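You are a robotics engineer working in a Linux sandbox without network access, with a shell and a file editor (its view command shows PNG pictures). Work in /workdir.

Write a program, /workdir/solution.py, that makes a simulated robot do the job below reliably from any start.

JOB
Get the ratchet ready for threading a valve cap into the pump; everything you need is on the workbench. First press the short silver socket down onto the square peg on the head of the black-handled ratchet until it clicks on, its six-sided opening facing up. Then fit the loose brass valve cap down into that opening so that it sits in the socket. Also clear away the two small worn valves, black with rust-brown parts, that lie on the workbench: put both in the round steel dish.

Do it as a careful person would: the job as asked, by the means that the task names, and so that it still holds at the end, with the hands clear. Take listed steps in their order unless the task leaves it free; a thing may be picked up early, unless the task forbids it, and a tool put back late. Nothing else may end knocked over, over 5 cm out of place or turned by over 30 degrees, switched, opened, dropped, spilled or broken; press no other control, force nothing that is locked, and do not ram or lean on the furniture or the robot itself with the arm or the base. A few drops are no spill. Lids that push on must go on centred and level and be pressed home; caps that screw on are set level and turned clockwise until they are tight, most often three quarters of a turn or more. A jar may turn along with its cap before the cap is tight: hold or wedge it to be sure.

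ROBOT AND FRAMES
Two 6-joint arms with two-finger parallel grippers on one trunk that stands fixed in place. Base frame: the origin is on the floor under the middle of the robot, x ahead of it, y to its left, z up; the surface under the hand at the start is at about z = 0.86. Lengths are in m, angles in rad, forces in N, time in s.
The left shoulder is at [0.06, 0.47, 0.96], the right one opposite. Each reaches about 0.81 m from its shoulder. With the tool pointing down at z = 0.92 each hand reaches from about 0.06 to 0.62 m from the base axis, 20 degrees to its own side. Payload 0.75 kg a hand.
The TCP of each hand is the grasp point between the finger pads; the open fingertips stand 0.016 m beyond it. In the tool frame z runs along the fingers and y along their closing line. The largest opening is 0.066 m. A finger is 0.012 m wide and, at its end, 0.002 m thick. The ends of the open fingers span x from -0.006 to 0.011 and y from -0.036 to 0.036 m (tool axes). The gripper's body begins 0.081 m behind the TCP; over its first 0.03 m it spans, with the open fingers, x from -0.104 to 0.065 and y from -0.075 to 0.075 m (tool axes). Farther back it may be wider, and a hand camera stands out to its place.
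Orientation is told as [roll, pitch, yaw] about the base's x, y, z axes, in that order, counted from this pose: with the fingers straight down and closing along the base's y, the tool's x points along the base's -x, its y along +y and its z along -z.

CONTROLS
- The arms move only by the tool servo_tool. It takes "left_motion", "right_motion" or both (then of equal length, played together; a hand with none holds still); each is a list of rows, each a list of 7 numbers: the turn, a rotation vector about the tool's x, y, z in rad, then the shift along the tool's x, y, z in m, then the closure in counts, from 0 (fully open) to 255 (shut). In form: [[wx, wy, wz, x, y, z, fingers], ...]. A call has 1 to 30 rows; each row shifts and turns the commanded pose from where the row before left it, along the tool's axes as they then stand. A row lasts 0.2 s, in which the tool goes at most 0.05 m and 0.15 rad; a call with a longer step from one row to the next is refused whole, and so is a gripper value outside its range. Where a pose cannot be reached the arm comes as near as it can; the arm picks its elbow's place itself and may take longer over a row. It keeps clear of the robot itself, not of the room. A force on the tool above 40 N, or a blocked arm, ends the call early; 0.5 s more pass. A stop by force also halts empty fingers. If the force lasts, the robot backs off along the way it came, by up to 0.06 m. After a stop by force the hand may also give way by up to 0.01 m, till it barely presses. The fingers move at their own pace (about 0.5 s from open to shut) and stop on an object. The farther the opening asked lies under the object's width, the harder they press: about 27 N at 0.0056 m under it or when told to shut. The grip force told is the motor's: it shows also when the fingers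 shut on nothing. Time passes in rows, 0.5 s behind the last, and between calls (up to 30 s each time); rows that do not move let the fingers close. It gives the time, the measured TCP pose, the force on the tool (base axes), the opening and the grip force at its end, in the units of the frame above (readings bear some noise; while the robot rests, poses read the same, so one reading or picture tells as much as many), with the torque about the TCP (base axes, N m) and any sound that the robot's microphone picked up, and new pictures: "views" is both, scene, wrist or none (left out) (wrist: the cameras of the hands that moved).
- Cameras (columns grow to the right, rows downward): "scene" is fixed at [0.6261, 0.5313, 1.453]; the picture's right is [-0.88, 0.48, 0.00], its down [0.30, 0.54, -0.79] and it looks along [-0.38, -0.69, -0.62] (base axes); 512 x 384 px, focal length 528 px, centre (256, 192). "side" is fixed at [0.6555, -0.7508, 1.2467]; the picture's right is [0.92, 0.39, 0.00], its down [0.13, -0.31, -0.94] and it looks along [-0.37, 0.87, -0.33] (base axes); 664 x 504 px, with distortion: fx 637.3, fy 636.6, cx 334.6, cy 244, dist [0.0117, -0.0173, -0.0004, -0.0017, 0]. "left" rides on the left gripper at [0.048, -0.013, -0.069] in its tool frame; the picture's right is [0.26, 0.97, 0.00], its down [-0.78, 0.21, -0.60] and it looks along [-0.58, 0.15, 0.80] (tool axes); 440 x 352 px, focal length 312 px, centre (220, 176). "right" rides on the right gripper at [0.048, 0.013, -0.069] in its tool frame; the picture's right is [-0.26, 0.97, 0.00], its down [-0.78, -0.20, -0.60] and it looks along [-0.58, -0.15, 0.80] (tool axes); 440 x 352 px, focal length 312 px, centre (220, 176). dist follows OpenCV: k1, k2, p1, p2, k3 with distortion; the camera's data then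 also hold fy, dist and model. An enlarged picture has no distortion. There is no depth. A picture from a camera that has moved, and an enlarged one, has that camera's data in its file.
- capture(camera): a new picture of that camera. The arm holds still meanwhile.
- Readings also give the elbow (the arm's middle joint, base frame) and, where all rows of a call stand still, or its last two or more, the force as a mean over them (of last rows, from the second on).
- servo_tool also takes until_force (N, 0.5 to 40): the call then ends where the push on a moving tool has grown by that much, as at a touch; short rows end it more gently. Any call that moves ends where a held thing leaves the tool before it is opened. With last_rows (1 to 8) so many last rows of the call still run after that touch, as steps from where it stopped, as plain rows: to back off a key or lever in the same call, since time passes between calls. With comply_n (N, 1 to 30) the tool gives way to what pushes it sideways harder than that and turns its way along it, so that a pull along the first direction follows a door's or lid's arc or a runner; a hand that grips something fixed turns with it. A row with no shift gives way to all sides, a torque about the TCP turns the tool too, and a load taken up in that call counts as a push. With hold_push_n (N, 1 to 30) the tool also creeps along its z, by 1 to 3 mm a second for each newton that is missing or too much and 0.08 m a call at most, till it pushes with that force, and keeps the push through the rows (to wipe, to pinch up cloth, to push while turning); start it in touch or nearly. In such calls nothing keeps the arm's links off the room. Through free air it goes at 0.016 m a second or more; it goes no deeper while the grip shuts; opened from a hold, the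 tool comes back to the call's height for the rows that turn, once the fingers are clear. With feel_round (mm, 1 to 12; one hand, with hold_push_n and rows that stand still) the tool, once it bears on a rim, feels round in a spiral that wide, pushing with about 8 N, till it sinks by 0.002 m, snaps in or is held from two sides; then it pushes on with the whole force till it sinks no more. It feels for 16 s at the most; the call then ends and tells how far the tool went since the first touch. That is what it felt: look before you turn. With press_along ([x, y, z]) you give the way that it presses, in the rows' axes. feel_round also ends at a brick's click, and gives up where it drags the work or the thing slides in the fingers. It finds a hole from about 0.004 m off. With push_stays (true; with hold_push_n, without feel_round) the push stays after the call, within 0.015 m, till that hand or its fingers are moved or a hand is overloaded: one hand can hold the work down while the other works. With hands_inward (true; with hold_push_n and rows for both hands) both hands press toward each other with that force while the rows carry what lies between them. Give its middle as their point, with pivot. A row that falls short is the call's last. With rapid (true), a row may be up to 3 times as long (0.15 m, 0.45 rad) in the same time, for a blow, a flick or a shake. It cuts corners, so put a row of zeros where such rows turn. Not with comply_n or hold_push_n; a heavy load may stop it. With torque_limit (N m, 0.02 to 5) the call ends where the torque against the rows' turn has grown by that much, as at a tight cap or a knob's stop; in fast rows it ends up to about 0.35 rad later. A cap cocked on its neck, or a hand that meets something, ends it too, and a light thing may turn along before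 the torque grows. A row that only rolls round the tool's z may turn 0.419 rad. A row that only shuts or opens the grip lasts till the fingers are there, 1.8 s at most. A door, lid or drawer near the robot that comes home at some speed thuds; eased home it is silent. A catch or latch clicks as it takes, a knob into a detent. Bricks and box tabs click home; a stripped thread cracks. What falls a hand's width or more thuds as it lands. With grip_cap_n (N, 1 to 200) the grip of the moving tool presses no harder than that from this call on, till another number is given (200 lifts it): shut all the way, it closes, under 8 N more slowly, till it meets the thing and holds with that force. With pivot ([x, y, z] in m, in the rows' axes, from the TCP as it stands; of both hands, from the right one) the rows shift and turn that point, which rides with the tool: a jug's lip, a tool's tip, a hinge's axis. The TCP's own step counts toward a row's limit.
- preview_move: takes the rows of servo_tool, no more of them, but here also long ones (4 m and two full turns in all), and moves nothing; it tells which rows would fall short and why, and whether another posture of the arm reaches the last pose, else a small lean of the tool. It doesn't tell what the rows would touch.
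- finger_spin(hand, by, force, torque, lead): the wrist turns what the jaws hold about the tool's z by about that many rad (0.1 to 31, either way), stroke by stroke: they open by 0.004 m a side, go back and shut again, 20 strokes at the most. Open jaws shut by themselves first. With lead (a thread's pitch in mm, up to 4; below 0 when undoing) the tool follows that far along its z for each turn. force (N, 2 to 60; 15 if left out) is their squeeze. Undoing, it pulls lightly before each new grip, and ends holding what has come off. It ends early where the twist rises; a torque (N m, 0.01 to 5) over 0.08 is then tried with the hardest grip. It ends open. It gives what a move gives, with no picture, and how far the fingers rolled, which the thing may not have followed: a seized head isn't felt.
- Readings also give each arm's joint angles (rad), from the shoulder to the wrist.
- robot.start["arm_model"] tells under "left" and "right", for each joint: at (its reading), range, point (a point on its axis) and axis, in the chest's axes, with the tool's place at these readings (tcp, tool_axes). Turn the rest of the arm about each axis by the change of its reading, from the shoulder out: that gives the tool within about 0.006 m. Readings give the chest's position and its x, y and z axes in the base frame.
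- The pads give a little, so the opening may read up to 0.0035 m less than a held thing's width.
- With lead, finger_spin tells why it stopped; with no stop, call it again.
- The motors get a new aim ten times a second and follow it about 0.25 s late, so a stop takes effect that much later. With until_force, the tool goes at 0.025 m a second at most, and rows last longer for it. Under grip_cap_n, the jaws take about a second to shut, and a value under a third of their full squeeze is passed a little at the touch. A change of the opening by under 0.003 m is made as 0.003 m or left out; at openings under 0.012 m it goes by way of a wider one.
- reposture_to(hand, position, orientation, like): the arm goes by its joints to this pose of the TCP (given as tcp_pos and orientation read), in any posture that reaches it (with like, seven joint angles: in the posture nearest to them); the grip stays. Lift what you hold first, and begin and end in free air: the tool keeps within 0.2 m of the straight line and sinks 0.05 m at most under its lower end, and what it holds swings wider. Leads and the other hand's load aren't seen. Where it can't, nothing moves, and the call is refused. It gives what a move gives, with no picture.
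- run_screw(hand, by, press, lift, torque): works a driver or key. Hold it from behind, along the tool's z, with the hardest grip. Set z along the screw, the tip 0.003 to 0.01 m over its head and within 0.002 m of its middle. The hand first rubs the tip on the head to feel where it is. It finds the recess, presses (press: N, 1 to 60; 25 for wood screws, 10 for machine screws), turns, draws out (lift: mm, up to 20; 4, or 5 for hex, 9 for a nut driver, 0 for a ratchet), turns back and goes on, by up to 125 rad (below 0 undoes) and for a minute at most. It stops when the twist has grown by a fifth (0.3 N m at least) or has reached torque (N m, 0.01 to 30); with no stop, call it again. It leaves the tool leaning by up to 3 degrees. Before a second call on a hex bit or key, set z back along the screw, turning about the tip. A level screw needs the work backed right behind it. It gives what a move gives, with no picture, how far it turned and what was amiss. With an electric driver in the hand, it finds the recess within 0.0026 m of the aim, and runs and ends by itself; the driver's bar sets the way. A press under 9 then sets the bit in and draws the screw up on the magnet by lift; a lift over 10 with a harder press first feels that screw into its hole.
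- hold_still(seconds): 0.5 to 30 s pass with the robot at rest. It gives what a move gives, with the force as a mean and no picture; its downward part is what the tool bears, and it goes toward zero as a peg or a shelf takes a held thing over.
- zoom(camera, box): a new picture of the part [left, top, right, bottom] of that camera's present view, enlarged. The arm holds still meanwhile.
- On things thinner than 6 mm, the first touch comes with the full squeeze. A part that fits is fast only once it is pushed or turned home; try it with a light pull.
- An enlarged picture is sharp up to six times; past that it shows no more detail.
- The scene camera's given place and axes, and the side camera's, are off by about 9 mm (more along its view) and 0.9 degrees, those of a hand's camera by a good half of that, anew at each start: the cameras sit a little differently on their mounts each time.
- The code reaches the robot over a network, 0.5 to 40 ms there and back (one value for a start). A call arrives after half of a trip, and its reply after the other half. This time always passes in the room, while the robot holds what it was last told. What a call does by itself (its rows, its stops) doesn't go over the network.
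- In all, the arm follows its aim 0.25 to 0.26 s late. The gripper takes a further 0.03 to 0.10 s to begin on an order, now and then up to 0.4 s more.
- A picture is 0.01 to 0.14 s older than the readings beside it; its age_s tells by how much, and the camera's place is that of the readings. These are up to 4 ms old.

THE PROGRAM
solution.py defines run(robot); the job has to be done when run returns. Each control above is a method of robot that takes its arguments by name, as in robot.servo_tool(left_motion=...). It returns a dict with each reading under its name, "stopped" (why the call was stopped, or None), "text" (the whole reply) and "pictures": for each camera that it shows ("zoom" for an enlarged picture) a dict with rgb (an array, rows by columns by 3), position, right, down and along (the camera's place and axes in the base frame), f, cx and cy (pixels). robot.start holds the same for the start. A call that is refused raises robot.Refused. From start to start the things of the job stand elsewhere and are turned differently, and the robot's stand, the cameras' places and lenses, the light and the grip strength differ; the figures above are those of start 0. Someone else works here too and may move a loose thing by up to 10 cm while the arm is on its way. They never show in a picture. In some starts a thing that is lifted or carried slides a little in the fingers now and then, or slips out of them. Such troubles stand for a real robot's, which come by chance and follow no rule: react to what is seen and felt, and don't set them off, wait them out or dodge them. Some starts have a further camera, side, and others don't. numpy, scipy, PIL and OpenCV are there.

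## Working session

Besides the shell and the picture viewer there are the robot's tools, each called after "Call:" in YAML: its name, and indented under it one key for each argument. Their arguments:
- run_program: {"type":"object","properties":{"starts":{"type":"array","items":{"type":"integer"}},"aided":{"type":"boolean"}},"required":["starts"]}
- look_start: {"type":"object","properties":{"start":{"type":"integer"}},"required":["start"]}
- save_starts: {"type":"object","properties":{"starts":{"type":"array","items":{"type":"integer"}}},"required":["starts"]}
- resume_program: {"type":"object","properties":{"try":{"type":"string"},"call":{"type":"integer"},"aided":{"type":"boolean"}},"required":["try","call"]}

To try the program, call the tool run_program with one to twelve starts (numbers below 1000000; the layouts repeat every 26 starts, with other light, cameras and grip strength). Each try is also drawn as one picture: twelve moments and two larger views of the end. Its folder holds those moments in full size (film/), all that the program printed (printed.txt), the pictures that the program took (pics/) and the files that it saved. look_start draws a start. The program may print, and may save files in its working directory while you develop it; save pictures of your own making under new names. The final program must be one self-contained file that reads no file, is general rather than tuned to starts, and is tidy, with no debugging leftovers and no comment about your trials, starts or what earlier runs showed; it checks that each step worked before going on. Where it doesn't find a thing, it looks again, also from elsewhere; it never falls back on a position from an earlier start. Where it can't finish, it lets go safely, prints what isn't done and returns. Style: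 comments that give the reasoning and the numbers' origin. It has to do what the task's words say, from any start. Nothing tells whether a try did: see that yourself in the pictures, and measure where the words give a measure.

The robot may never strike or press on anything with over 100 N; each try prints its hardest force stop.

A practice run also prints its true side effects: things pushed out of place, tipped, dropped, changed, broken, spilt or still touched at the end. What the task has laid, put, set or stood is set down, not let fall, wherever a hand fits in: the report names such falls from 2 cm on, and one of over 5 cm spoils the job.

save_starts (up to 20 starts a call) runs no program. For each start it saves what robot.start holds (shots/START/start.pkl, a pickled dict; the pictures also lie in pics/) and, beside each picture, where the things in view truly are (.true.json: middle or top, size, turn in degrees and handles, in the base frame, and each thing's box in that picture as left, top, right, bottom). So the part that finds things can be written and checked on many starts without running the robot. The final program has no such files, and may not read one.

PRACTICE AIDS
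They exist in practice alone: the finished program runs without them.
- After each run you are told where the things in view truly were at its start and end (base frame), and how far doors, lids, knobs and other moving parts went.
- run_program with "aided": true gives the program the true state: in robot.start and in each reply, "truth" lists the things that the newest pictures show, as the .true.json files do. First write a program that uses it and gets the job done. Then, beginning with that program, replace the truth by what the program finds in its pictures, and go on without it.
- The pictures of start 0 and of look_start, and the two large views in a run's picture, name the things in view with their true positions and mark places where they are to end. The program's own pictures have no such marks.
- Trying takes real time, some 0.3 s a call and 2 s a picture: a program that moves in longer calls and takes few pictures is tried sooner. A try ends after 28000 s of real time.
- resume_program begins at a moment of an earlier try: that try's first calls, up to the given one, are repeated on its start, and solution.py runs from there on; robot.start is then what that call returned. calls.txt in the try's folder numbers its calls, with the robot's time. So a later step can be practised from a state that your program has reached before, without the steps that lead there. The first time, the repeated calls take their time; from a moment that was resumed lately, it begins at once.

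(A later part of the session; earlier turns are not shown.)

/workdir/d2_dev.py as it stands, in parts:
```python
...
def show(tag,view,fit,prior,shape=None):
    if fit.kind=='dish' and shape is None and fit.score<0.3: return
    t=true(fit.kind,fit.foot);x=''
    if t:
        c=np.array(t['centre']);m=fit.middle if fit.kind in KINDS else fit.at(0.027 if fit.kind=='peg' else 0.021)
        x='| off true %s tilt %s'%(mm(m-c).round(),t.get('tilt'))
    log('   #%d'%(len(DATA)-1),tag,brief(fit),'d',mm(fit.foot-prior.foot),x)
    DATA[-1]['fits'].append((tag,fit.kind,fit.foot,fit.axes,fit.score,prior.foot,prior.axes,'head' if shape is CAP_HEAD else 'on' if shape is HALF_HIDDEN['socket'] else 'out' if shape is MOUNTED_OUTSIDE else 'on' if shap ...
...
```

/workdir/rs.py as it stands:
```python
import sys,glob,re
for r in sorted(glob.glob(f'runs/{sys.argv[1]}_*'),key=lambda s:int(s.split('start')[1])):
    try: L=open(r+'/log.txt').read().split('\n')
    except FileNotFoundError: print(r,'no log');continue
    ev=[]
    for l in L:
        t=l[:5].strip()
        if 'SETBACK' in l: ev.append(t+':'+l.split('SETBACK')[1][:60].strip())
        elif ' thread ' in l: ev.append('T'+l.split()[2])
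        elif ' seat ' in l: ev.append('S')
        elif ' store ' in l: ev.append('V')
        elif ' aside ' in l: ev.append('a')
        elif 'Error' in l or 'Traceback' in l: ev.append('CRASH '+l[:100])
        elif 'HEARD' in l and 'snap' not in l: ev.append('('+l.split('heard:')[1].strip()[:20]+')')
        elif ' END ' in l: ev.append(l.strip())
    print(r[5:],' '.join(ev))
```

Call:
run_program:
  starts: [169,171,172,174,175,176,177,178]
  aided: true

```text
start 169: the program ran to its end; ended at 779 s after 641 calls; force stops 1, the hardest at 40 N; side effects: ratchet tipped; ratchet was pushed out of place; picture: runs/065_start169/film.png
truly, at the start (base frame, m): ratchet wrench drive middle [0.36, -0.008, 0.887], turned to -0.0 degrees (shut 0.0, open 360.0); brass valve cap middle [0.527, 0.161, 0.873], turned -147.0 degrees; wrench socket middle [0.431, 0.244, 0.876], turned 149.0 degrees; worn valve middle [0.363, -0.077, 0.869], turned 117.0 degrees; steel parts dish middle [0.371, -0.21, 0.881], turned 102.0 degrees; worn valve middle [0.457, 0.126, 0.869], turned 106.0 degrees; ratchet wrench reversing dial middle [0.36, -0.008, 0.863], turned to -0.0 degrees (shut 0.0, open 40.0); ratchet wrench middle [0.36, 0.103, 0.874], turned -90.0 degrees; wheel middle [0.593, -0.134, 0.962], turned to -0.0 degrees (shut 0.0, open 360.0); coupler sleeve middle [0.618, 0.168, 1.209], slid to -0.0 (shut 0.0, open 0.005); off button middle [0.616, -0.162, 1.194], slid to -0.0 (shut 0.0, open 0.004); on button middle [0.616, -0.162, 1.214], slid to -0.0 (shut 0.0, open 0.004); flat screwdriver middle [0.552, 0.417, 0.87], turned 1.0 degrees; relief valve middle [0.68, 0.011, 1.144], turned 0.0 degrees; brass blanking plug middle [0.685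, 0.033, 1.208], turned 0.0 degrees; torque setting grip middle [0.449, 0.509, 0.874], turned to 0.0 degrees (shut 0.0, open 300.0)
truly, at the end (base frame, m): ratchet wrench drive middle [0.344, 0.112, 0.868], turned to -0.1 degrees (shut 0.0, open 360.0); brass valve cap middle [0.527, 0.161, 0.873], turned -147.0 degrees; wrench socket middle [0.472, 0.217, 0.876], turned 94.0 degrees; worn valve middle [0.381, -0.189, 0.883], turned 116.0 degrees; steel parts dish middle [0.371, -0.21, 0.881], turned 102.0 degrees; worn valve middle [0.36, -0.23, 0.883], turned 27.0 degrees; ratchet wrench middle [0.367, 0.221, 0.876], turned -107.0 degrees; ratchet wrench reversing dial middle [0.328, 0.117, 0.884], turned to 1.3 degrees (shut 0.0, open 40.0); off button middle [0.616, -0.162, 1.194], slid to -0.0 (shut 0.0, open 0.004); flat screwdriver middle [0.552, 0.417, 0.87], turned 1.0 degrees; on button middle [0.616, -0.162, 1.214], slid to -0.0 (shut 0.0, open 0.004); coupler sleeve middle [0.618, 0.168, 1.209], slid to -0.0 (shut 0.0, open 0.005); torque setting grip middle [0.449, 0.509, 0.874], turned to 0.0 degrees (shut 0.0, open 300.0); wheel middle [0.593, -0.134, 0.962], turned to -0.0 degrees (shut 0.0, open 360.0); warning tag middle [0.689, -0.306, 1.099], turned to -0.0 degrees (shut 0.0, open 80.0); long-nose pliers middle [0.453, 0.587, 0.866], turned 8.0 degrees
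truly, parts that move: ratchet wrench drive turns from 0 (shut) to 360 (open) degrees: -0 at the start, -0.2 to 1.5 on the way, -0.1 at the end; ratchet wrench reversing dial turns from 0 (shut) to 40 (open) degrees: -0 at the start, -0 to 2 on the way, 1.3 at the end; wheel turns from 0 (shut) to 360 (open) degrees: -0 at the start, -0 to -0 on the way, -0 at the end; coupler sleeve slides from 0 (shut) to 5 (open) mm: -0 at the start, -0 to -0 on the way, -0 at the end; off button slides from 0 (shut) to 4 (open) mm: -0 at the start, -0 to -0 on the way, -0 at the end; on button slides from 0 (shut) to 4 (open) mm: -0 at the start, -0 to -0 on the way, -0 at the end; torque setting grip turns from 0 (shut) to 300 (open) degrees: 0 at the start, 0 to 0 on the way, 0 at the end; warning tag turns from 0 (shut) to 80 (open) degrees: -0 at the start, -0 to -0 on the way, -0 at the end
Looking again: stopped in row 1 (left hand): the force on the tool passed its limit at 40 N (the readings are from after the stop); the commanded pose is now the measured one.
Looking again: the head of the ratchet cannot be made out.
Looking again: the head of the ratchet cannot be made out.
Looking again: the head of the ratchet cannot be made out.
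Looking again: the head of the ratchet cannot be made out.
Looking again: the head of the ratchet cannot be made out.
Looking again: the head of the ratchet cannot be made out.
Looking again: the head of the ratchet cannot be made out.
Looking again: the head of the ratchet cannot be made out.
Looking again: the head of the ratchet cannot be made out.
Not done: the socket is not on the ratchet, and so the cap is not in it.

start 171: the program ran to its end; ended at 676 s after 631 calls; force stops 0; side effects: none; picture: runs/065_start171/film.png
truly, at the start (base frame, m): ratchet wrench drive middle [0.31, -0.008, 0.887], turned to -0.0 degrees (shut 0.0, open 360.0); brass valve cap middle [0.428, -0.033, 0.873], turned 89.0 degrees; wrench socket middle [0.44, 0.198, 0.876], turned 20.0 degrees; worn valve middle [0.47, -0.029, 0.869], turned -70.0 degrees; steel parts dish middle [0.314, -0.249, 0.881], turned -13.0 degrees; worn valve middle [0.357, 0.053, 0.869], turned -74.0 degrees; ratchet wrench middle [0.31, 0.103, 0.874], turned -90.0 degrees; ratchet wrench reversing dial middle [0.31, -0.008, 0.863], turned to -0.0 degrees (shut 0.0, open 40.0); wheel middle [0.543, -0.134, 0.962], turned to -0.0 degrees (shut 0.0, open 360.0); off button middle [0.566, -0.162, 1.194], slid to -0.0 (shut 0.0, open 0.004); on button middle [0.566, -0.162, 1.214], slid to -0.0 (shut 0.0, open 0.004); coupler sleeve middle [0.568, 0.168, 1.209], slid to -0.0 (shut 0.0, open 0.005); brass blanking plug middle [0.635, 0.033, 1.208], turned 0.0 degrees; warning tag middle [0.639, -0.306, 1.099], turned to -0.0 degrees (shut 0.0, open 80.0); pressure knob middle [0.639, 0.168, 1.279], turned to 0.0 degrees (shut 0.0, open 330.0); flat screwdriver middle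 [0.502, 0.417, 0.87], turned 1.0 degrees
truly, at the end (base frame, m): ratchet wrench drive middle [0.319, -0.012, 0.887], turned to 0.5 degrees (shut 0.0, open 360.0); brass valve cap middle [0.32, -0.011, 0.91], turned 99.0 degrees; wrench socket middle [0.319, -0.012, 0.898], turned -81.0 degrees; worn valve middle [0.303, -0.262, 0.883], turned -40.0 degrees; steel parts dish middle [0.314, -0.249, 0.881], turned -13.0 degrees; worn valve middle [0.323, -0.228, 0.883], turned -27.0 degrees; ratchet wrench middle [0.314, 0.099, 0.874], turned -87.0 degrees; off button middle [0.566, -0.162, 1.194], slid to -0.0 (shut 0.0, open 0.004); on button middle [0.566, -0.162, 1.214], slid to -0.0 (shut 0.0, open 0.004); coupler sleeve middle [0.568, 0.168, 1.209], slid to -0.0 (shut 0.0, open 0.005); flat screwdriver middle [0.502, 0.417, 0.87], turned 1.0 degrees; wheel middle [0.543, -0.134, 0.962], turned to -0.0 degrees (shut 0.0, open 360.0); torque setting grip middle [0.399, 0.509, 0.874], turned to 0.0 degrees (shut 0.0, open 300.0); warning tag middle [0.639, -0.306, 1.099], turned to -0.0 degrees (shut 0.0, open 80.0); ratchet wrench reversing dial middle [0.319, -0.012, 0.863], turned to 0.7 degrees (shut 0.0, open 40.0); long-nose pliers middle [0.403, 0.587, 0.866], turned 8.0 degrees
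truly, parts that move: ratchet wrench drive turns from 0 (shut) to 360 (open) degrees: -0 at the start, -0 to 1.8 on the way, 0.5 at the end; ratchet wrench reversing dial turns from 0 (shut) to 40 (open) degrees: -0 at the start, -0 to 1.3 on the way, 0.7 at the end; wheel turns from 0 (shut) to 360 (open) degrees: -0 at the start, -0 to -0 on the way, -0 at the end; off button slides from 0 (shut) to 4 (open) mm: -0 at the start, -0 to -0 on the way, -0 at the end; on button slides from 0 (shut) to 4 (open) mm: -0 at the start, -0 to -0 on the way, -0 at the end; coupler sleeve slides from 0 (shut) to 5 (open) mm: -0 at the start, -0 to -0 on the way, -0 at the end; warning tag turns from 0 (shut) to 80 (open) degrees: -0 at the start, -0 to -0 on the way, -0 at the end; pressure knob turns from 0 (shut) to 330 (open) degrees: 0 at the start, 0 to 0 on the way, 0 at the end
Looking again: the socket does not go onto the peg.
Done: the socket has clicked on, the cap sits in it, and both valves are in the dish.

start 172: the program ran to its end; ended at 598 s after 555 calls; force stops 0; side effects: none; picture: runs/065_start172/film.png
truly, at the start (base frame, m): ratchet wrench drive middle [0.31, -0.008, 0.887], turned to -0.0 degrees (shut 0.0, open 360.0); brass valve cap middle [0.399, 0.227, 0.873], turned 101.0 degrees; wrench socket middle [0.442, 0.043, 0.876], turned 62.0 degrees; worn valve middle [0.304, -0.082, 0.869], turned 170.0 degrees; steel parts dish middle [0.426, -0.219, 0.881], turned -5.0 degrees; worn valve middle [0.362, 0.006, 0.869], turned 140.0 degrees; ratchet wrench middle [0.31, 0.103, 0.874], turned -90.0 degrees; ratchet wrench reversing dial middle [0.31, -0.008, 0.863], turned to -0.0 degrees (shut 0.0, open 40.0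); wheel middle [0.543, -0.134, 0.962], turned to -0.0 degrees (shut 0.0, open 360.0); off button middle [0.566, -0.162, 1.194], slid to -0.0 (shut 0.0, open 0.004); on button middle [0.566, -0.162, 1.214], slid to -0.0 (shut 0.0, open 0.004); coupler sleeve middle [0.568, 0.168, 1.209], slid to -0.0 (shut 0.0, open 0.005); relief valve middle [0.63, 0.011, 1.144], turned 0.0 degrees; brass blanking plug middle [0.635, 0.033, 1.208], turned 0.0 degrees; pressure knob middle [0.639, 0.168, 1.279], turned to 0.0 degrees (shut 0.0, open 330.0); flat screwdriver middle [0.502, 0.418, 0.87], turned 1.0 degrees
truly, at the end (base frame, m): ratchet wrench drive middle [0.308, -0.013, 0.887], turned to 4.9 degrees (shut 0.0, open 360.0); brass valve cap middle [0.31, -0.014, 0.91], turned 159.0 degrees; wrench socket middle [0.308, -0.013, 0.898], turned 100.0 degrees; worn valve middle [0.418, -0.237, 0.883], turned 173.0 degrees; steel parts dish middle [0.426, -0.219, 0.881], turned -5.0 degrees; worn valve middle [0.441, -0.195, 0.883], turned 156.0 degrees; ratchet wrench middle [0.309, 0.098, 0.874], turned -91.0 degrees; off button middle [0.566, -0.162, 1.194], slid to -0.0 (shut 0.0, open 0.004); coupler sleeve middle [0.568, 0.168, 1.209], slid to -0.0 (shut 0.0, open 0.005); on button middle [0.566, -0.162, 1.214], slid to -0.0 (shut 0.0, open 0.004); flat screwdriver middle [0.502, 0.418, 0.87], turned 1.0 degrees; wheel middle [0.543, -0.134, 0.962], turned to -0.0 degrees (shut 0.0, open 360.0); torque setting grip middle [0.398, 0.509, 0.874], turned to 0.0 degrees (shut 0.0, open 300.0); ratchet wrench reversing dial middle [0.308, -0.013, 0.863], turned to 0.2 degrees (shut 0.0, open 40.0); long-nose pliers middle [0.403, 0.587, 0.866], turned 8.0 degrees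; pressure knob middle [0.639, 0.168, 1.279], turned to 0.0 degrees (shut 0.0, open 330.0)
truly, parts that move: ratchet wrench drive turns from 0 (shut) to 360 (open) degrees: -0 at the start, -0.1 to 7 on the way, 4.9 at the end; ratchet wrench reversing dial turns from 0 (shut) to 40 (open) degrees: -0 at the start, -0 to 0.2 on the way, 0.2 at the end; wheel turns from 0 (shut) to 360 (open) degrees: -0 at the start, -0 to -0 on the way, -0 at the end; off button slides from 0 (shut) to 4 (open) mm: -0 at the start, -0 to -0 on the way, -0 at the end; on button slides from 0 (shut) to 4 (open) mm: -0 at the start, -0 to -0 on the way, -0 at the end; coupler sleeve slides from 0 (shut) to 5 (open) mm: -0 at the start, -0 to -0 on the way, -0 at the end; pressure knob turns from 0 (shut) to 330 (open) degrees: 0 at the start, 0 to 0 on the way, 0 at the end; torque setting grip turns from 0 (shut) to 300 (open) degrees: 0 at the start, 0 to 0 on the way, 0 at the end
Looking again: stopped in row 1 (left hand): the held thing left the tool; the commanded pose is now the measured one.
Done: the socket has clicked on, the cap sits in it, and both valves are in the dish.

start 174: the program ran to its end; ended at 637 s after 561 calls; force stops 0; side effects: none; picture: runs/065_start174/film.png
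truly, at the start (base frame, m): ratchet wrench drive middle [0.31, 0.042, 0.887], turned to -0.0 degrees (shut 0.0, open 360.0); brass valve cap middle [0.472, 0.064, 0.873], turned 81.0 degrees; wrench socket middle [0.46, 0.183, 0.876], turned -49.0 degrees; worn valve middle [0.419, 0.04, 0.869], turned -172.0 degrees; steel parts dish middle [0.365, -0.173, 0.881], turned 127.0 degrees; worn valve middle [0.361, -0.005, 0.869], turned -57.0 degrees; ratchet wrench middle [0.31, 0.153, 0.874], turned -90.0 degrees; coupler sleeve middle [0.568, 0.218, 1.209], slid to -0.0 (shut 0.0, open 0.005); wheel middle [0.543, -0.084, 0.962], turned to -0.0 degrees (shut 0.0, open 360.0); off button middle [0.566, -0.112, 1.194], slid to -0.0 (shut 0.0, open 0.004); on button middle [0.566, -0.112, 1.214], slid to -0.0 (shut 0.0, open 0.004); relief valve middle [0.63, 0.061, 1.144], turned 0.0 degrees; brass blanking plug middle [0.635, 0.083, 1.208], turned 0.0 degrees; flat screwdriver middle [0.502, 0.468, 0.87], turned 1.0 degrees; warning tag middle [0.639, -0.255, 1.099], turned to -0.0 degrees (shut 0.0, open 80.0); pressure washer middle [0.725, 0.021, 1.315], turned -90.0 degrees
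truly, at the end (base frame, m): ratchet wrench drive middle [0.313, 0.042, 0.887], turned to 5.9 degrees (shut 0.0, open 360.0); brass valve cap middle [0.313, 0.04, 0.91], turned 71.0 degrees; wrench socket middle [0.313, 0.042, 0.898], turned 12.0 degrees; worn valve middle [0.377, -0.151, 0.883], turned -171.0 degrees; steel parts dish middle [0.365, -0.173, 0.881], turned 127.0 degrees; worn valve middle [0.353, -0.192, 0.883], turned -58.0 degrees; ratchet wrench middle [0.311, 0.153, 0.874], turned -89.0 degrees; coupler sleeve middle [0.568, 0.218, 1.209], slid to -0.0 (shut 0.0, open 0.005); off button middle [0.566, -0.112, 1.194], slid to -0.0 (shut 0.0, open 0.004); on button middle [0.566, -0.112, 1.214], slid to -0.0 (shut 0.0, open 0.004); flat screwdriver middle [0.502, 0.468, 0.87], turned 1.0 degrees; warning tag middle [0.639, -0.255, 1.099], turned to -0.0 degrees (shut 0.0, open 80.0); wheel middle [0.543, -0.084, 0.962], turned to -0.0 degrees (shut 0.0, open 360.0); torque setting grip middle [0.398, 0.559, 0.874], turned to 0.0 degrees (shut 0.0, open 300.0); relief valve middle [0.63, 0.061, 1.144], turned 0.0 degrees; brass blanking plug middle [0.635, 0.083, 1.208], turned 0.0 degrees
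truly, parts that move: ratchet wrench drive turns from 0 (shut) to 360 (open) degrees: -0 at the start, -0.1 to 5.9 on the way, 5.9 at the end; coupler sleeve slides from 0 (shut) to 5 (open) mm: -0 at the start, -0 to -0 on the way, -0 at the end; wheel turns from 0 (shut) to 360 (open) degrees: -0 at the start, -0 to -0 on the way, -0 at the end; off button slides from 0 (shut) to 4 (open) mm: -0 at the start, -0 to -0 on the way, -0 at the end; on button slides from 0 (shut) to 4 (open) mm: -0 at the start, -0 to -0 on the way, -0 at the end; warning tag turns from 0 (shut) to 80 (open) degrees: -0 at the start, -0 to -0 on the way, -0 at the end; torque setting grip turns from 0 (shut) to 300 (open) degrees: 0 at the start, 0 to 0 on the way, 0 at the end; ratchet wrench reversing dial turns from 0 (shut) to 40 (open) degrees: -0 at the start, -0 to 0.2 on the way, 0.1 at the end
Looking again: stopped in row 7 (left hand): the held thing left the tool; the commanded pose is now the measured one.
Looking again: stopped in row 1 (left hand): the held thing left the tool; the commanded pose is now the measured one.
Done: the socket has clicked on, the cap sits in it, and both valves are in the dish.

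start 175: the program ran to its end; ended at 392 s after 352 calls; force stops 0; side effects: none; picture: runs/065_start175/film.png
truly, at the start (base frame, m): ratchet wrench drive middle [0.31, -0.008, 0.887], turned to -0.0 degrees (shut 0.0, open 360.0); brass valve cap middle [0.429, 0.041, 0.873], turned -12.0 degrees; wrench socket middle [0.466, 0.21, 0.876], turned -14.0 degrees; worn valve middle [0.473, -0.13, 0.869], turned 71.0 degrees; steel parts dish middle [0.345, -0.262, 0.881], turned -8.0 degrees; worn valve middle [0.384, -0.062, 0.869], turned 30.0 degrees; ratchet wrench middle [0.31, 0.103, 0.874], turned -90.0 degrees; wheel middle [0.543, -0.134, 0.962], turned to -0.0 degrees (shut 0.0, open 360.0); off button middle [0.566, -0.162, 1.194], slid to -0.0 (shut 0.0, open 0.004); coupler sleeve middle [0.568, 0.168, 1.209], slid to -0.0 (shut 0.0, open 0.005); on button middle [0.566, -0.162, 1.214], slid to -0.0 (shut 0.0, open 0.004); relief valve middle [0.63, 0.011, 1.144], turned 0.0 degrees; pressure knob middle [0.639, 0.168, 1.279], turned to 0.0 degrees (shut 0.0, open 330.0); warning tag middle [0.639, -0.306, 1.099], turned to -0.0 degrees (shut 0.0, open 80.0); flat screwdriver middle [0.502, 0.417, 0.87], turned 1.0 degrees
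truly, at the end (base frame, m): ratchet wrench drive middle [0.311, -0.009, 0.887], turned to 0.0 degrees (shut 0.0, open 360.0); brass valve cap middle [0.31, -0.008, 0.91], turned 7.0 degrees; wrench socket middle [0.311, -0.009, 0.898], turned -174.0 degrees; worn valve middle [0.377, -0.286, 0.883], turned 72.0 degrees; steel parts dish middle [0.345, -0.262, 0.881], turned -8.0 degrees; worn valve middle [0.357, -0.238, 0.883], turned 29.0 degrees; ratchet wrench middle [0.311, 0.102, 0.874], turned -90.0 degrees; off button middle [0.566, -0.162, 1.194], slid to -0.0 (shut 0.0, open 0.004); on button middle [0.566, -0.162, 1.214], slid to -0.0 (shut 0.0, open 0.004); coupler sleeve middle [0.568, 0.168, 1.209], slid to -0.0 (shut 0.0, open 0.005); wheel middle [0.543, -0.134, 0.962], turned to -0.0 degrees (shut 0.0, open 360.0); warning tag middle [0.639, -0.306, 1.099], turned to -0.0 degrees (shut 0.0, open 80.0); pressure knob middle [0.639, 0.168, 1.279], turned to 0.0 degrees (shut 0.0, open 330.0)
truly, parts that move: ratchet wrench drive turns from 0 (shut) to 360 (open) degrees: -0 at the start, -0.1 to -0 on the way, 0 at the end; wheel turns from 0 (shut) to 360 (open) degrees: -0 at the start, -0 to -0 on the way, -0 at the end; off button slides from 0 (shut) to 4 (open) mm: -0 at the start, -0 to -0 on the way, -0 at the end; coupler sleeve slides from 0 (shut) to 5 (open) mm: -0 at the start, -0 to -0 on the way, -0 at the end; on button slides from 0 (shut) to 4 (open) mm: -0 at the start, -0 to -0 on the way, -0 at the end; pressure knob turns from 0 (shut) to 330 (open) degrees: 0 at the start, 0 to 0 on the way, 0 at the end; warning tag turns from 0 (shut) to 80 (open) degrees: -0 at the start, -0 to -0 on the way, -0 at the end; torque setting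 grip turns from 0 (shut) to 300 (open) degrees: 0 at the start, 0 to 0 on the way, 0 at the end
Done: the socket has clicked on, the cap sits in it, and both valves are in the dish.

start 176: the program ran to its end; ended at 404 s after 369 calls; force stops 0; side effects: none; picture: runs/065_start176/film.png
truly, at the start (base frame, m): ratchet wrench drive middle [0.36, -0.008, 0.887], turned to -0.0 degrees (shut 0.0, open 360.0); brass valve cap middle [0.516, 0.031, 0.873], turned 122.0 degrees; wrench socket middle [0.455, 0.291, 0.876], turned 114.0 degrees; worn valve middle [0.415, -0.06, 0.869], turned 129.0 degrees; steel parts dish middle [0.448, -0.234, 0.881], turned 3.0 degrees; worn valve middle [0.529, -0.103, 0.869], turned 37.0 degrees; ratchet wrench middle [0.36, 0.103, 0.874], turned -90.0 degrees; ratchet wrench reversing dial middle [0.36, -0.008, 0.863], turned to -0.0 degrees (shut 0.0, open 40.0); wheel middle [0.593, -0.134, 0.962], turned to -0.0 degrees (shut 0.0, open 360.0); off button middle [0.616, -0.162, 1.194], slid to -0.0 (shut 0.0, open 0.004); coupler sleeve middle [0.618, 0.168, 1.209], slid to -0.0 (shut 0.0, open 0.005); on button middle [0.616, -0.162, 1.214], slid to -0.0 (shut 0.0, open 0.004); flat screwdriver middle [0.552, 0.417, 0.87], turned 1.0 degrees
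truly, at the end (base frame, m): ratchet wrench drive middle [0.361, -0.009, 0.887], turned to -0.1 degrees (shut 0.0, open 360.0); brass valve cap middle [0.361, -0.011, 0.91], turned 94.0 degrees; wrench socket middle [0.361, -0.009, 0.898], turned 96.0 degrees; worn valve middle [0.46, -0.215, 0.883], turned 131.0 degrees; steel parts dish middle [0.448, -0.234, 0.881], turned 4.0 degrees; worn valve middle [0.471, -0.257, 0.883], turned 37.0 degrees; ratchet wrench middle [0.361, 0.102, 0.874], turned -90.0 degrees; flat screwdriver middle [0.552, 0.417, 0.87], turned 1.0 degrees; off button middle [0.616, -0.162, 1.194], slid to -0.0 (shut 0.0, open 0.004); coupler sleeve middle [0.618, 0.168, 1.209], slid to -0.0 (shut 0.0, open 0.005); torque setting grip middle [0.449, 0.509, 0.874], turned to 0.0 degrees (shut 0.0, open 300.0); on button middle [0.616, -0.162, 1.214], slid to -0.0 (shut 0.0, open 0.004); wheel middle [0.593, -0.134, 0.962], turned to -0.0 degrees (shut 0.0, open 360.0); ratchet wrench reversing dial middle [0.361, -0.009, 0.863], turned to 0.1 degrees (shut 0.0, open 40.0); long-nose pliers middle [0.453, 0.587, 0.866], turned 8.0 degrees; warning tag middle [0.689, -0.306, 1.099], turned to -0.0 degrees (shut 0.0, open 80.0)
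truly, parts that move: ratchet wrench drive turns from 0 (shut) to 360 (open) degrees: -0 at the start, -0.1 to -0 on the way, -0.1 at the end; ratchet wrench reversing dial turns from 0 (shut) to 40 (open) degrees: -0 at the start, -0 to 0.1 on the way, 0.1 at the end; wheel turns from 0 (shut) to 360 (open) degrees: -0 at the start, -0 to -0 on the way, -0 at the end; off button slides from 0 (shut) to 4 (open) mm: -0 at the start, -0 to -0 on the way, -0 at the end; coupler sleeve slides from 0 (shut) to 5 (open) mm: -0 at the start, -0 to -0 on the way, -0 at the end; on button slides from 0 (shut) to 4 (open) mm: -0 at the start, -0 to -0 on the way, -0 at the end; warning tag turns from 0 (shut) to 80 (open) degrees: -0 at the start, -0 to -0 on the way, -0 at the end; pressure knob turns from 0 (shut) to 330 (open) degrees: 0 at the start, 0 to 0 on the way, 0 at the end
Done: the socket has clicked on, the cap sits in it, and both valves are in the dish.

start 177: the program ran to its end; ended at 769 s after 637 calls; force stops 1, the hardest at 40 N; side effects: none; picture: runs/065_start177/film.png
truly, at the start (base frame, m): ratchet wrench drive middle [0.36, 0.042, 0.887], turned to -0.0 degrees (shut 0.0, open 360.0); brass valve cap middle [0.493, 0.053, 0.873], turned 128.0 degrees; wrench socket middle [0.493, 0.191, 0.876], turned 174.0 degrees; worn valve middle [0.44, 0.01, 0.869], turned -163.0 degrees; steel parts dish middle [0.447, -0.213, 0.881], turned 129.0 degrees; worn valve middle [0.403, 0.198, 0.869], turned -106.0 degrees; ratchet wrench middle [0.36, 0.153, 0.874], turned -90.0 degrees; wheel middle [0.593, -0.084, 0.962], turned to -0.0 degrees (shut 0.0, open 360.0); coupler sleeve middle [0.618, 0.218, 1.209],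 slid to -0.0 (shut 0.0, open 0.005); off button middle [0.616, -0.112, 1.194], slid to -0.0 (shut 0.0, open 0.004); on button middle [0.616, -0.112, 1.214], slid to -0.0 (shut 0.0, open 0.004); relief valve middle [0.68, 0.061, 1.144], turned 0.0 degrees; flat screwdriver middle [0.552, 0.468, 0.87], turned 1.0 degrees; brass blanking plug middle [0.685, 0.083, 1.208], turned 0.0 degrees; pressure knob middle [0.689, 0.218, 1.279], turned to 0.0 degrees (shut 0.0, open 330.0); warning tag middle [0.689, -0.255, 1.099], turned to -0.0 degrees (shut 0.0, open 80.0)
truly, at the end (base frame, m): ratchet wrench drive middle [0.361, 0.041, 0.887], turned to 14.9 degrees (shut 0.0, open 360.0); brass valve cap middle [0.526, 0.089, 0.873], turned 120.0 degrees; wrench socket middle [0.361, 0.041, 0.898], turned -159.0 degrees; worn valve middle [0.45, -0.23, 0.883], turned 133.0 degrees; steel parts dish middle [0.447, -0.213, 0.881], turned 130.0 degrees; worn valve middle [0.467, -0.194, 0.883], turned 120.0 degrees; ratchet wrench middle [0.361, 0.152, 0.874], turned -90.0 degrees; coupler sleeve middle [0.618, 0.218, 1.209], slid to -0.0 (shut 0.0, open 0.005); off button middle [0.616, -0.112, 1.194], slid to -0.0 (shut 0.0, open 0.004); on button middle [0.616, -0.112, 1.214], slid to -0.0 (shut 0.0, open 0.004); warning tag middle [0.689, -0.255, 1.099], turned to 0.0 degrees (shut 0.0, open 80.0); wheel middle [0.593, -0.083, 0.962], turned to -0.0 degrees (shut 0.0, open 360.0)
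truly, parts that move: ratchet wrench drive turns from 0 (shut) to 360 (open) degrees: -0 at the start, -0 to 14.9 on the way, 14.9 at the end; wheel turns from 0 (shut) to 360 (open) degrees: -0 at the start, -0 to -0 on the way, -0 at the end; coupler sleeve slides from 0 (shut) to 5 (open) mm: -0 at the start, -0 to -0 on the way, -0 at the end; off button slides from 0 (shut) to 4 (open) mm: -0 at the start, -0 to -0 on the way, -0 at the end; on button slides from 0 (shut) to 4 (open) mm: -0 at the start, -0 to -0 on the way, -0 at the end; pressure knob turns from 0 (shut) to 330 (open) degrees: 0 at the start, 0 to 0 on the way, 0 at the end; warning tag turns from 0 (shut) to 80 (open) degrees: -0 at the start, -0 to -0 on the way, 0 at the end; torque setting grip turns from 0 (shut) to 300 (open) degrees: 0 at the start, 0 to 0 on the way, 0 at the end
Looking again: stopped in row 4 (right hand): the force on the tool passed its limit at 40 N (the readings are from after the stop); the commanded pose is now the measured one.
Looking again: something is in the hand's way.
Looking again: something is in the hand's way.
Looking again: something is in the hand's way.
Looking again: something is in the hand's way.
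Looking again: something is in the hand's way.
Looking again: something is in the hand's way.
Looking again: something is in the hand's way.
Looking again: something is in the hand's way.
Looking again: something is in the hand's way.
Not done: the cap is not in the socket.

start 178: the program ran to its end; ended at 519 s after 456 calls; force stops 0; side effects: none; picture: runs/065_start178/film.png
truly, at the start (base frame, m): ratchet wrench drive middle [0.31, 0.042, 0.887], turned to -0.0 degrees (shut 0.0, open 360.0); brass valve cap middle [0.4, 0.127, 0.873], turned 115.0 degrees; wrench socket middle [0.454, 0.32, 0.876], turned 170.0 degrees; worn valve middle [0.462, -0.016, 0.869], turned -5.0 degrees; steel parts dish middle [0.42, -0.137, 0.881], turned -92.0 degrees; worn valve middle [0.371, 0.014, 0.869], turned 49.0 degrees; ratchet wrench reversing dial middle [0.31, 0.042, 0.863], turned to -0.0 degrees (shut 0.0, open 40.0); ratchet wrench middle [0.31, 0.153, 0.874], turned -90.0 degrees; wheel middle [0.543, -0.084, 0.962], turned to -0.0 degrees (shut 0.0, open 360.0); coupler sleeve middle [0.568, 0.218, 1.209], slid to -0.0 (shut 0.0, open 0.005); off button middle [0.566, -0.112, 1.194], slid to -0.0 (shut 0.0, open 0.004); on button middle [0.566, -0.112, 1.214], slid to -0.0 (shut 0.0, open 0.004); pressure knob middle [0.639, 0.218, 1.279], turned to 0.0 degrees (shut 0.0, open 330.0); flat screwdriver middle [0.502, 0.467, 0.87], turned 1.0 degrees; warning tag middle [0.639, -0.256, 1.099], turned to -0.0 degrees (shut 0.0, open 80.0); torque setting grip middle [0.399, 0.559, 0.874], turned to 0.0 degrees (shut 0.0, open 300.0)
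truly, at the end (base frame, m): ratchet wrench drive middle [0.312, 0.04, 0.887], turned to -0.1 degrees (shut 0.0, open 360.0); brass valve cap middle [0.312, 0.04, 0.909], turned -144.0 degrees; wrench socket middle [0.312, 0.04, 0.898], turned 96.0 degrees; worn valve middle [0.404, -0.138, 0.883], turned -23.0 degrees; steel parts dish middle [0.42, -0.137, 0.881], turned -92.0 degrees; worn valve middle [0.423, -0.098, 0.883], turned -6.0 degrees; ratchet wrench middle [0.311, 0.151, 0.874], turned -89.0 degrees; coupler sleeve middle [0.568, 0.218, 1.209], slid to -0.0 (shut 0.0, open 0.005); off button middle [0.566, -0.112, 1.194], slid to -0.0 (shut 0.0, open 0.004); on button middle [0.566, -0.112, 1.214], slid to -0.0 (shut 0.0, open 0.004); flat screwdriver middle [0.502, 0.467, 0.87], turned 1.0 degrees; warning tag middle [0.639, -0.256, 1.099], turned to -0.0 degrees (shut 0.0, open 80.0); ratchet wrench reversing dial middle [0.312, 0.04, 0.863], turned to 0.1 degrees (shut 0.0, open 40.0); wheel middle [0.543, -0.084, 0.962], turned to -0.0 degrees (shut 0.0, open 360.0); pressure knob middle [0.639, 0.218, 1.279], turned to 0.0 degrees (shut 0.0, open 330.0)
truly, parts that move: ratchet wrench drive turns from 0 (shut) to 360 (open) degrees: -0 at the start, -0.1 to -0 on the way, -0.1 at the end; ratchet wrench reversing dial turns from 0 (shut) to 40 (open) degrees: -0 at the start, -0 to 0.1 on the way, 0.1 at the end; wheel turns from 0 (shut) to 360 (open) degrees: -0 at the start, -0 to -0 on the way, -0 at the end; coupler sleeve slides from 0 (shut) to 5 (open) mm: -0 at the start, -0 to -0 on the way, -0 at the end; off button slides from 0 (shut) to 4 (open) mm: -0 at the start, -0 to -0 on the way, -0 at the end; on button slides from 0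 (shut) to 4 (open) mm: -0 at the start, -0 to -0 on the way, -0 at the end; pressure knob turns from 0 (shut) to 330 (open) degrees: 0 at the start, 0 to 0 on the way, 0 at the end; warning tag turns from 0 (shut) to 80 (open) degrees: -0 at the start, -0 to -0 on the way, -0 at the end
Looking again: stopped in row 4 (left hand): the held thing left the tool; the commanded pose is now the measured one.
Done: the socket has clicked on, the cap sits in it, and both valves are in the dish.
```

```bash
cd /workdir && python3 rs.py 065 | cut -c1-200; awk '$1>100 && $1<260' runs/065_start169/log.txt | grep -vE "locate dish|calib|notice|identify|PL| move" | sed -E 's/ +/ /g; s/off true/off/' | cut -c1-165 | head -60
```

```text
065_start169 T0 133:stopped in row 1 (left hand): the force on the tool passed a 209:the head of the ratchet cannot be made out 269:the head of the ratchet cannot be made out 326:the head of the ratch
065_start171 109:TIPPED socket a a T0 T1 T2 352:the socket does not go onto the peg a T0 S a V V V V 676 END cpu 64
065_start172 T0 203:TIPPED cap a a S 311:stopped in row 1 (left hand): the held thing left the tool; a S V V a V V 598 END cpu 55
065_start174 T0 60:stopped in row 7 (left hand): the held thing left the tool; a a T0 346:TIPPED cap a a 414:stopped in row 1 (left hand): the held thing left the tool; a S V V V V 637 END cpu 65
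065_start175 118:TIPPED socket a T0 S V V V V 392 END cpu 32
065_start176 121:TIPPED socket a T0 S V V V V 404 END cpu 32
065_start177 T0 136:stopped in row 4 (right hand): the force on the tool passed 191:something is in the hand's way 244:something is in the hand's way 300:something is in the hand's way 352:something i
065_start178 T0 194:TIPPED cap a 283:stopped in row 4 (left hand): the held thing left the tool; a S V V V V 519 END cpu 50
 103 touch -5.7 -1.2 -0.4 | true -7 -2 0 tilt 20 yaw 0
 106 slid 2.8 0.6 -2.4 | true 0 -0 -1 tilt 19 yaw 2
 111 #32 load socket(364,-14,29 t5 y-27 s0.63) d [-1. 0.8 -0.4] | off [ 4. -5. 1.] tilt 4
 111 righted 3.3 3.5 -9.6 | true -0 -1 -4 tilt 4 yaw 0
 112 press [360.2 -13.2 916.8] [-11.5 19.9 -2.9] False
 113 press [360.2 -13.2 916.6] [-1.2 6.1 5.4] False
 114 press [360.4 -12.8 915.1] [-1.7 5.4 8. ] False
 114 press [360.1 -12.4 915.2] [ 2.9 -1. 16.9] False
 115 press [360.2 -12.3 912.8] [-2.4 5.5 15. ] False
 116 press [360.1 -12.4 911.3] [-0.2 1.1 16.8] False
 117 press [359.8 -12.1 908.9] [ 5.5 -7. 20.3] False
 117 press [357.9 -10.7 899. ] [ 2.1 -6.1 20.5] False
 118 twist [357.5 -10.6 899.2] [-3.3 7.4 14.4] False
 120 twist [357.4 -10.6 899.2] [-3.8 8.5 15.3] False
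 121 twist [356.5 -10.6 899.2] [-1.3 2.5 18. ] False
 126 press [362.8 -13.4 921.6] [-7.8 12.7 2.4] False
 126 press [363.2 -13.5 921.4] [-6.8 15.3 5.1] False
 127 press [363.2 -13.5 921.3] [ 2. -1.7 13.8] False
 128 press [363.2 -13.3 920.2] [-5.6 11.3 11. ] False
 129 press [362.7 -13.3 917.4] [ 8.6 -14.7 20.9] False
 129 press [362.6 -13.3 917.1] [ 5.6 -9.9 22. ] False
 130 press [362.3 -12.9 916. ] [-5.7 8.7 19.1] False
 131 press [362.3 -12.8 915.9] [-1.7 3. 23.6] False
 132 press [362.3 -12.8 915.8] [ 0.7 -1.8 27.8] False
 133 SETBACK stopped in row 1 (left hand): the force on the tool passed its limit at 40 N (the readings are from after the stop); the commanded pose is now the measu
 133 aside [left yaw -30 lean 15 cost 0.8] socket(470,220,0 t1 y-18 s0.63)
 140 #33 load? socket(473,219,26 t15 y-24 s0.50) d [ 2.7 -0.2 3.5] | off [ 2. -2. 0.] tilt 16
 140 #34 load? socket(473,219,26 t15 y-24 s0.45) d [ 2.7 -0.2 3.5] | off [ 2. -3. 0.] tilt 16
 140 #35 load socket(472,219,25 t15 y-30 s0.61) d [1.9 0.3 2.2] | off [ 2. -3. 0.] tilt 16
 149 set down [ 0.7 -1.2 -0.2]
 177 survey ratchet(360,-14,0 t0 y87 s1.00) dish(378,-216,3 t1 y-1 s0.86) washer(582,-137,102 t91 y170 s0.92) valve(365,-58,0 t0 y0 s1.00) valve(478,126,0 t0 y0 s1.0
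 177 inspect [360.4 -13.8 875. ] [right yaw 60 lean 17 cost 0.0]
 185 #42 locate peg(354,-70,-7 t0 y-5 s0.00) d [ -6.7 -56.7 -7.4] | off [ 10. -182. 12.] tilt None
 185 #43 locate socket(390,37,30 t0 y1 s0.19) d [29.6 50.6 7.8] | off [ -82. -180. 30.] tilt 0
 185 #44 locate socket(390,36,30 t1 y2 s0.18) d [-0.1 -0.7 0.3] | off [ -82. -181. 30.] tilt 0
 185 inspect [360.4 -13.8 875. ] [left yaw -75 lean 17 cost 0.1]
 193 #45 locate peg(357,-66,-11 t1 y-2 s0.46) d [ -3.1 -52.1 -10.7] | off [ 13. -178. 8.] tilt None
 193 #46 locate peg(359,-72,-19 t2 y-3 s0.45) d [ 1.5 -6.5 -7.8] | off [ 15. -185. 0.] tilt None
 193 #47 locate socket(335,-62,21 t1 y-1 s0.25) d [-25.5 -48.1 -0.9] | off [-137. -279. 21.] tilt 0
 193 #48 locate socket(335,-64,20 t1 y-2 s0.22) d [ 0.1 -1.9 -1.5] | off [-137. -281. 20.] tilt 0
 193 inspect [360.4 -13.8 875. ] [right yaw -225 lean 17 cost 4.0]
 202 #49 locate peg(414,-36,-7 t0 y-1 s0.00) d [ 53.4 -22.4 -6.7] | off [ 70. -148. 12.] tilt None
 202 #50 locate socket(356,-61,28 t0 y1 s0.16) d [ -4.1 -47. 6.3] | off [-116. -278. 28.] tilt 0
 202 #51 locate socket(356,-58,28 t1 y1 s0.19) d [-0.3 2.8 -0.4] | off [-116. -275. 28.] tilt 0
 202 inspect [360.4 -13.8 875. ] [right yaw 30 lean 17 cost 0.3]
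 209 #52 locate peg(326,-60,-7 t0 y-0 s0.00) d [-34.7 -46.2 -7. ] | off [ -18. -172. 12.] tilt None
 209 #53 locate socket(328,-58,29 t0 y0 s0.16) d [-32. -44.2 7.4] | off [-144. -275. 29.] tilt 0
 209 #54 locate socket(335,-59,28 t0 y0 s0.17) d [ 6.5 -1.4 -0.9] | off [-137. -276. 28.] tilt 0
 209 SETBACK the head of the ratchet cannot be made out
 237 survey ratchet(353,116,0 t0 y72 s0.25) dish(382,-221,0 t2 y0 s0.85) washer(581,-137,102 t91 y169 s0.92) valve(368,-62,0 t0 y0 s1.00) valve(467,130,0 t0 y0 s1.00
 237 inspect [353.3 115.8 875. ] [left yaw -45 lean 17 cost 0.0]
 245 #61 locate peg(340,110,1 t0 y-5 s0.14) d [-13.7 -5.6 0.8] | off [-4. -2. 20.] tilt None
 245 #62 locate socket(346,136,22 t0 y2 s0.27) d [-7.6 20.1 0.2] | off [-126. -81. 22.] tilt 0
 245 #63 locate socket(350,127,14 t0 y3 s0.27) d [ 4.4 -9.1 -8.3] | off [-122. -90. 14.] tilt 0
 245 inspect [353.3 115.8 875. ] [right yaw 75 lean 17 cost 0.5]
 252 #64 locate peg(340,129,-8 t0 y48 s0.25) d [-13.8 13.1 -8.5] | off [-4. 17. 10.] tilt None
 252 #65 locate peg(340,134,-14 t1 y52 s0.27) d [ 0.8 5.5 -5.9] | off [-3. 23. 5.] tilt None
 252 #66 locate socket(368,136,29 t0 y-2 s0.21) d [15.2 19.9 7. ] | off [-104. -81. 29.] tilt 0
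 252 #67 locate socket(371,145,22 t1 y-2 s0.20) d [ 2.5 9.4 -7.1] | off [-101. -72. 22.] tilt 0
 252 inspect [353.3 115.8 875. ] [left yaw -150 lean 6 cost 3.6]
```

```bash
cd /workdir && awk '$1>100 && $1<420' runs/065_start177/log.txt | grep -E "fetch|TIP|PL|SETBACK|aside|set down|opening|survey" | sed -E 's/ +/ /g; s/off true/off/' | cut -c1-175 | head -50
```

```text
 136 SETBACK stopped in row 4 (right hand): the force on the tool passed its limit at 40 N (the readings are from after the stop); the commanded pose is now the measured one
 166 survey ratchet(359,63,0 t0 y90 s1.00) dish(469,-173,10 t4 y2 s0.86) washer(585,-46,102 t94 y-174 s0.71) valve(408,216,0 t0 y0 s1.00) valve(453,37,0 t0 y0 s1.00) valve(412
 191 PL [-2.7 -3.7 -6.9] [ -4. -14. 3. -13. 1. 2.]
 191 SETBACK something is in the hand's way
 219 survey ratchet(360,60,0 t0 y90 s1.00) dish(472,-175,4 t4 y2 s0.87) washer(592,-47,102 t93 y178 s0.82) valve(453,33,0 t0 y0 s1.00) valve(412,221,0 t0 y0 s1.00) valve(455,3
 244 PL [-2.8 -2.6 -7.4] [ -5. -14. 0. -10. 1. 4.]
 244 SETBACK something is in the hand's way
 271 survey ratchet(360,59,0 t0 y90 s1.00) dish(472,-181,6 t2 y1 s0.75) washer(580,-69,102 t93 y-165 s0.84) valve(454,35,0 t0 y0 s1.00) valve(411,221,0 t0 y0 s1.00) valve(433,
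 300 PL [ -4.3 -0.6 -10.1] [ -2. -13. -9. -21. 1. 18.]
 300 SETBACK something is in the hand's way
 327 survey ratchet(360,59,0 t0 y90 s1.00) dish(470,-171,9 t4 y1 s0.86) washer(580,-69,102 t93 y-165 s0.84) valve(408,215,0 t0 y0 s1.00) valve(454,34,0 t0 y0 s1.00) valve(413,
 352 PL [ -1.8 -1.9 -11. ] [ -2. -17. -2. -5. 11. 1.]
 352 SETBACK something is in the hand's way
 380 survey ratchet(360,60,0 t0 y90 s1.00) dish(465,-189,6 t4 y-0 s0.89) washer(580,-69,102 t93 y-165 s0.84) valve(452,32,0 t0 y0 s1.00) valve(409,218,0 t0 y0 s1.00) valve(454
 409 PL [ -1.8 -0.1 -11.2] [ -0. -14. -8. -2. 12. -7.]
 409 SETBACK something is in the hand's way
```

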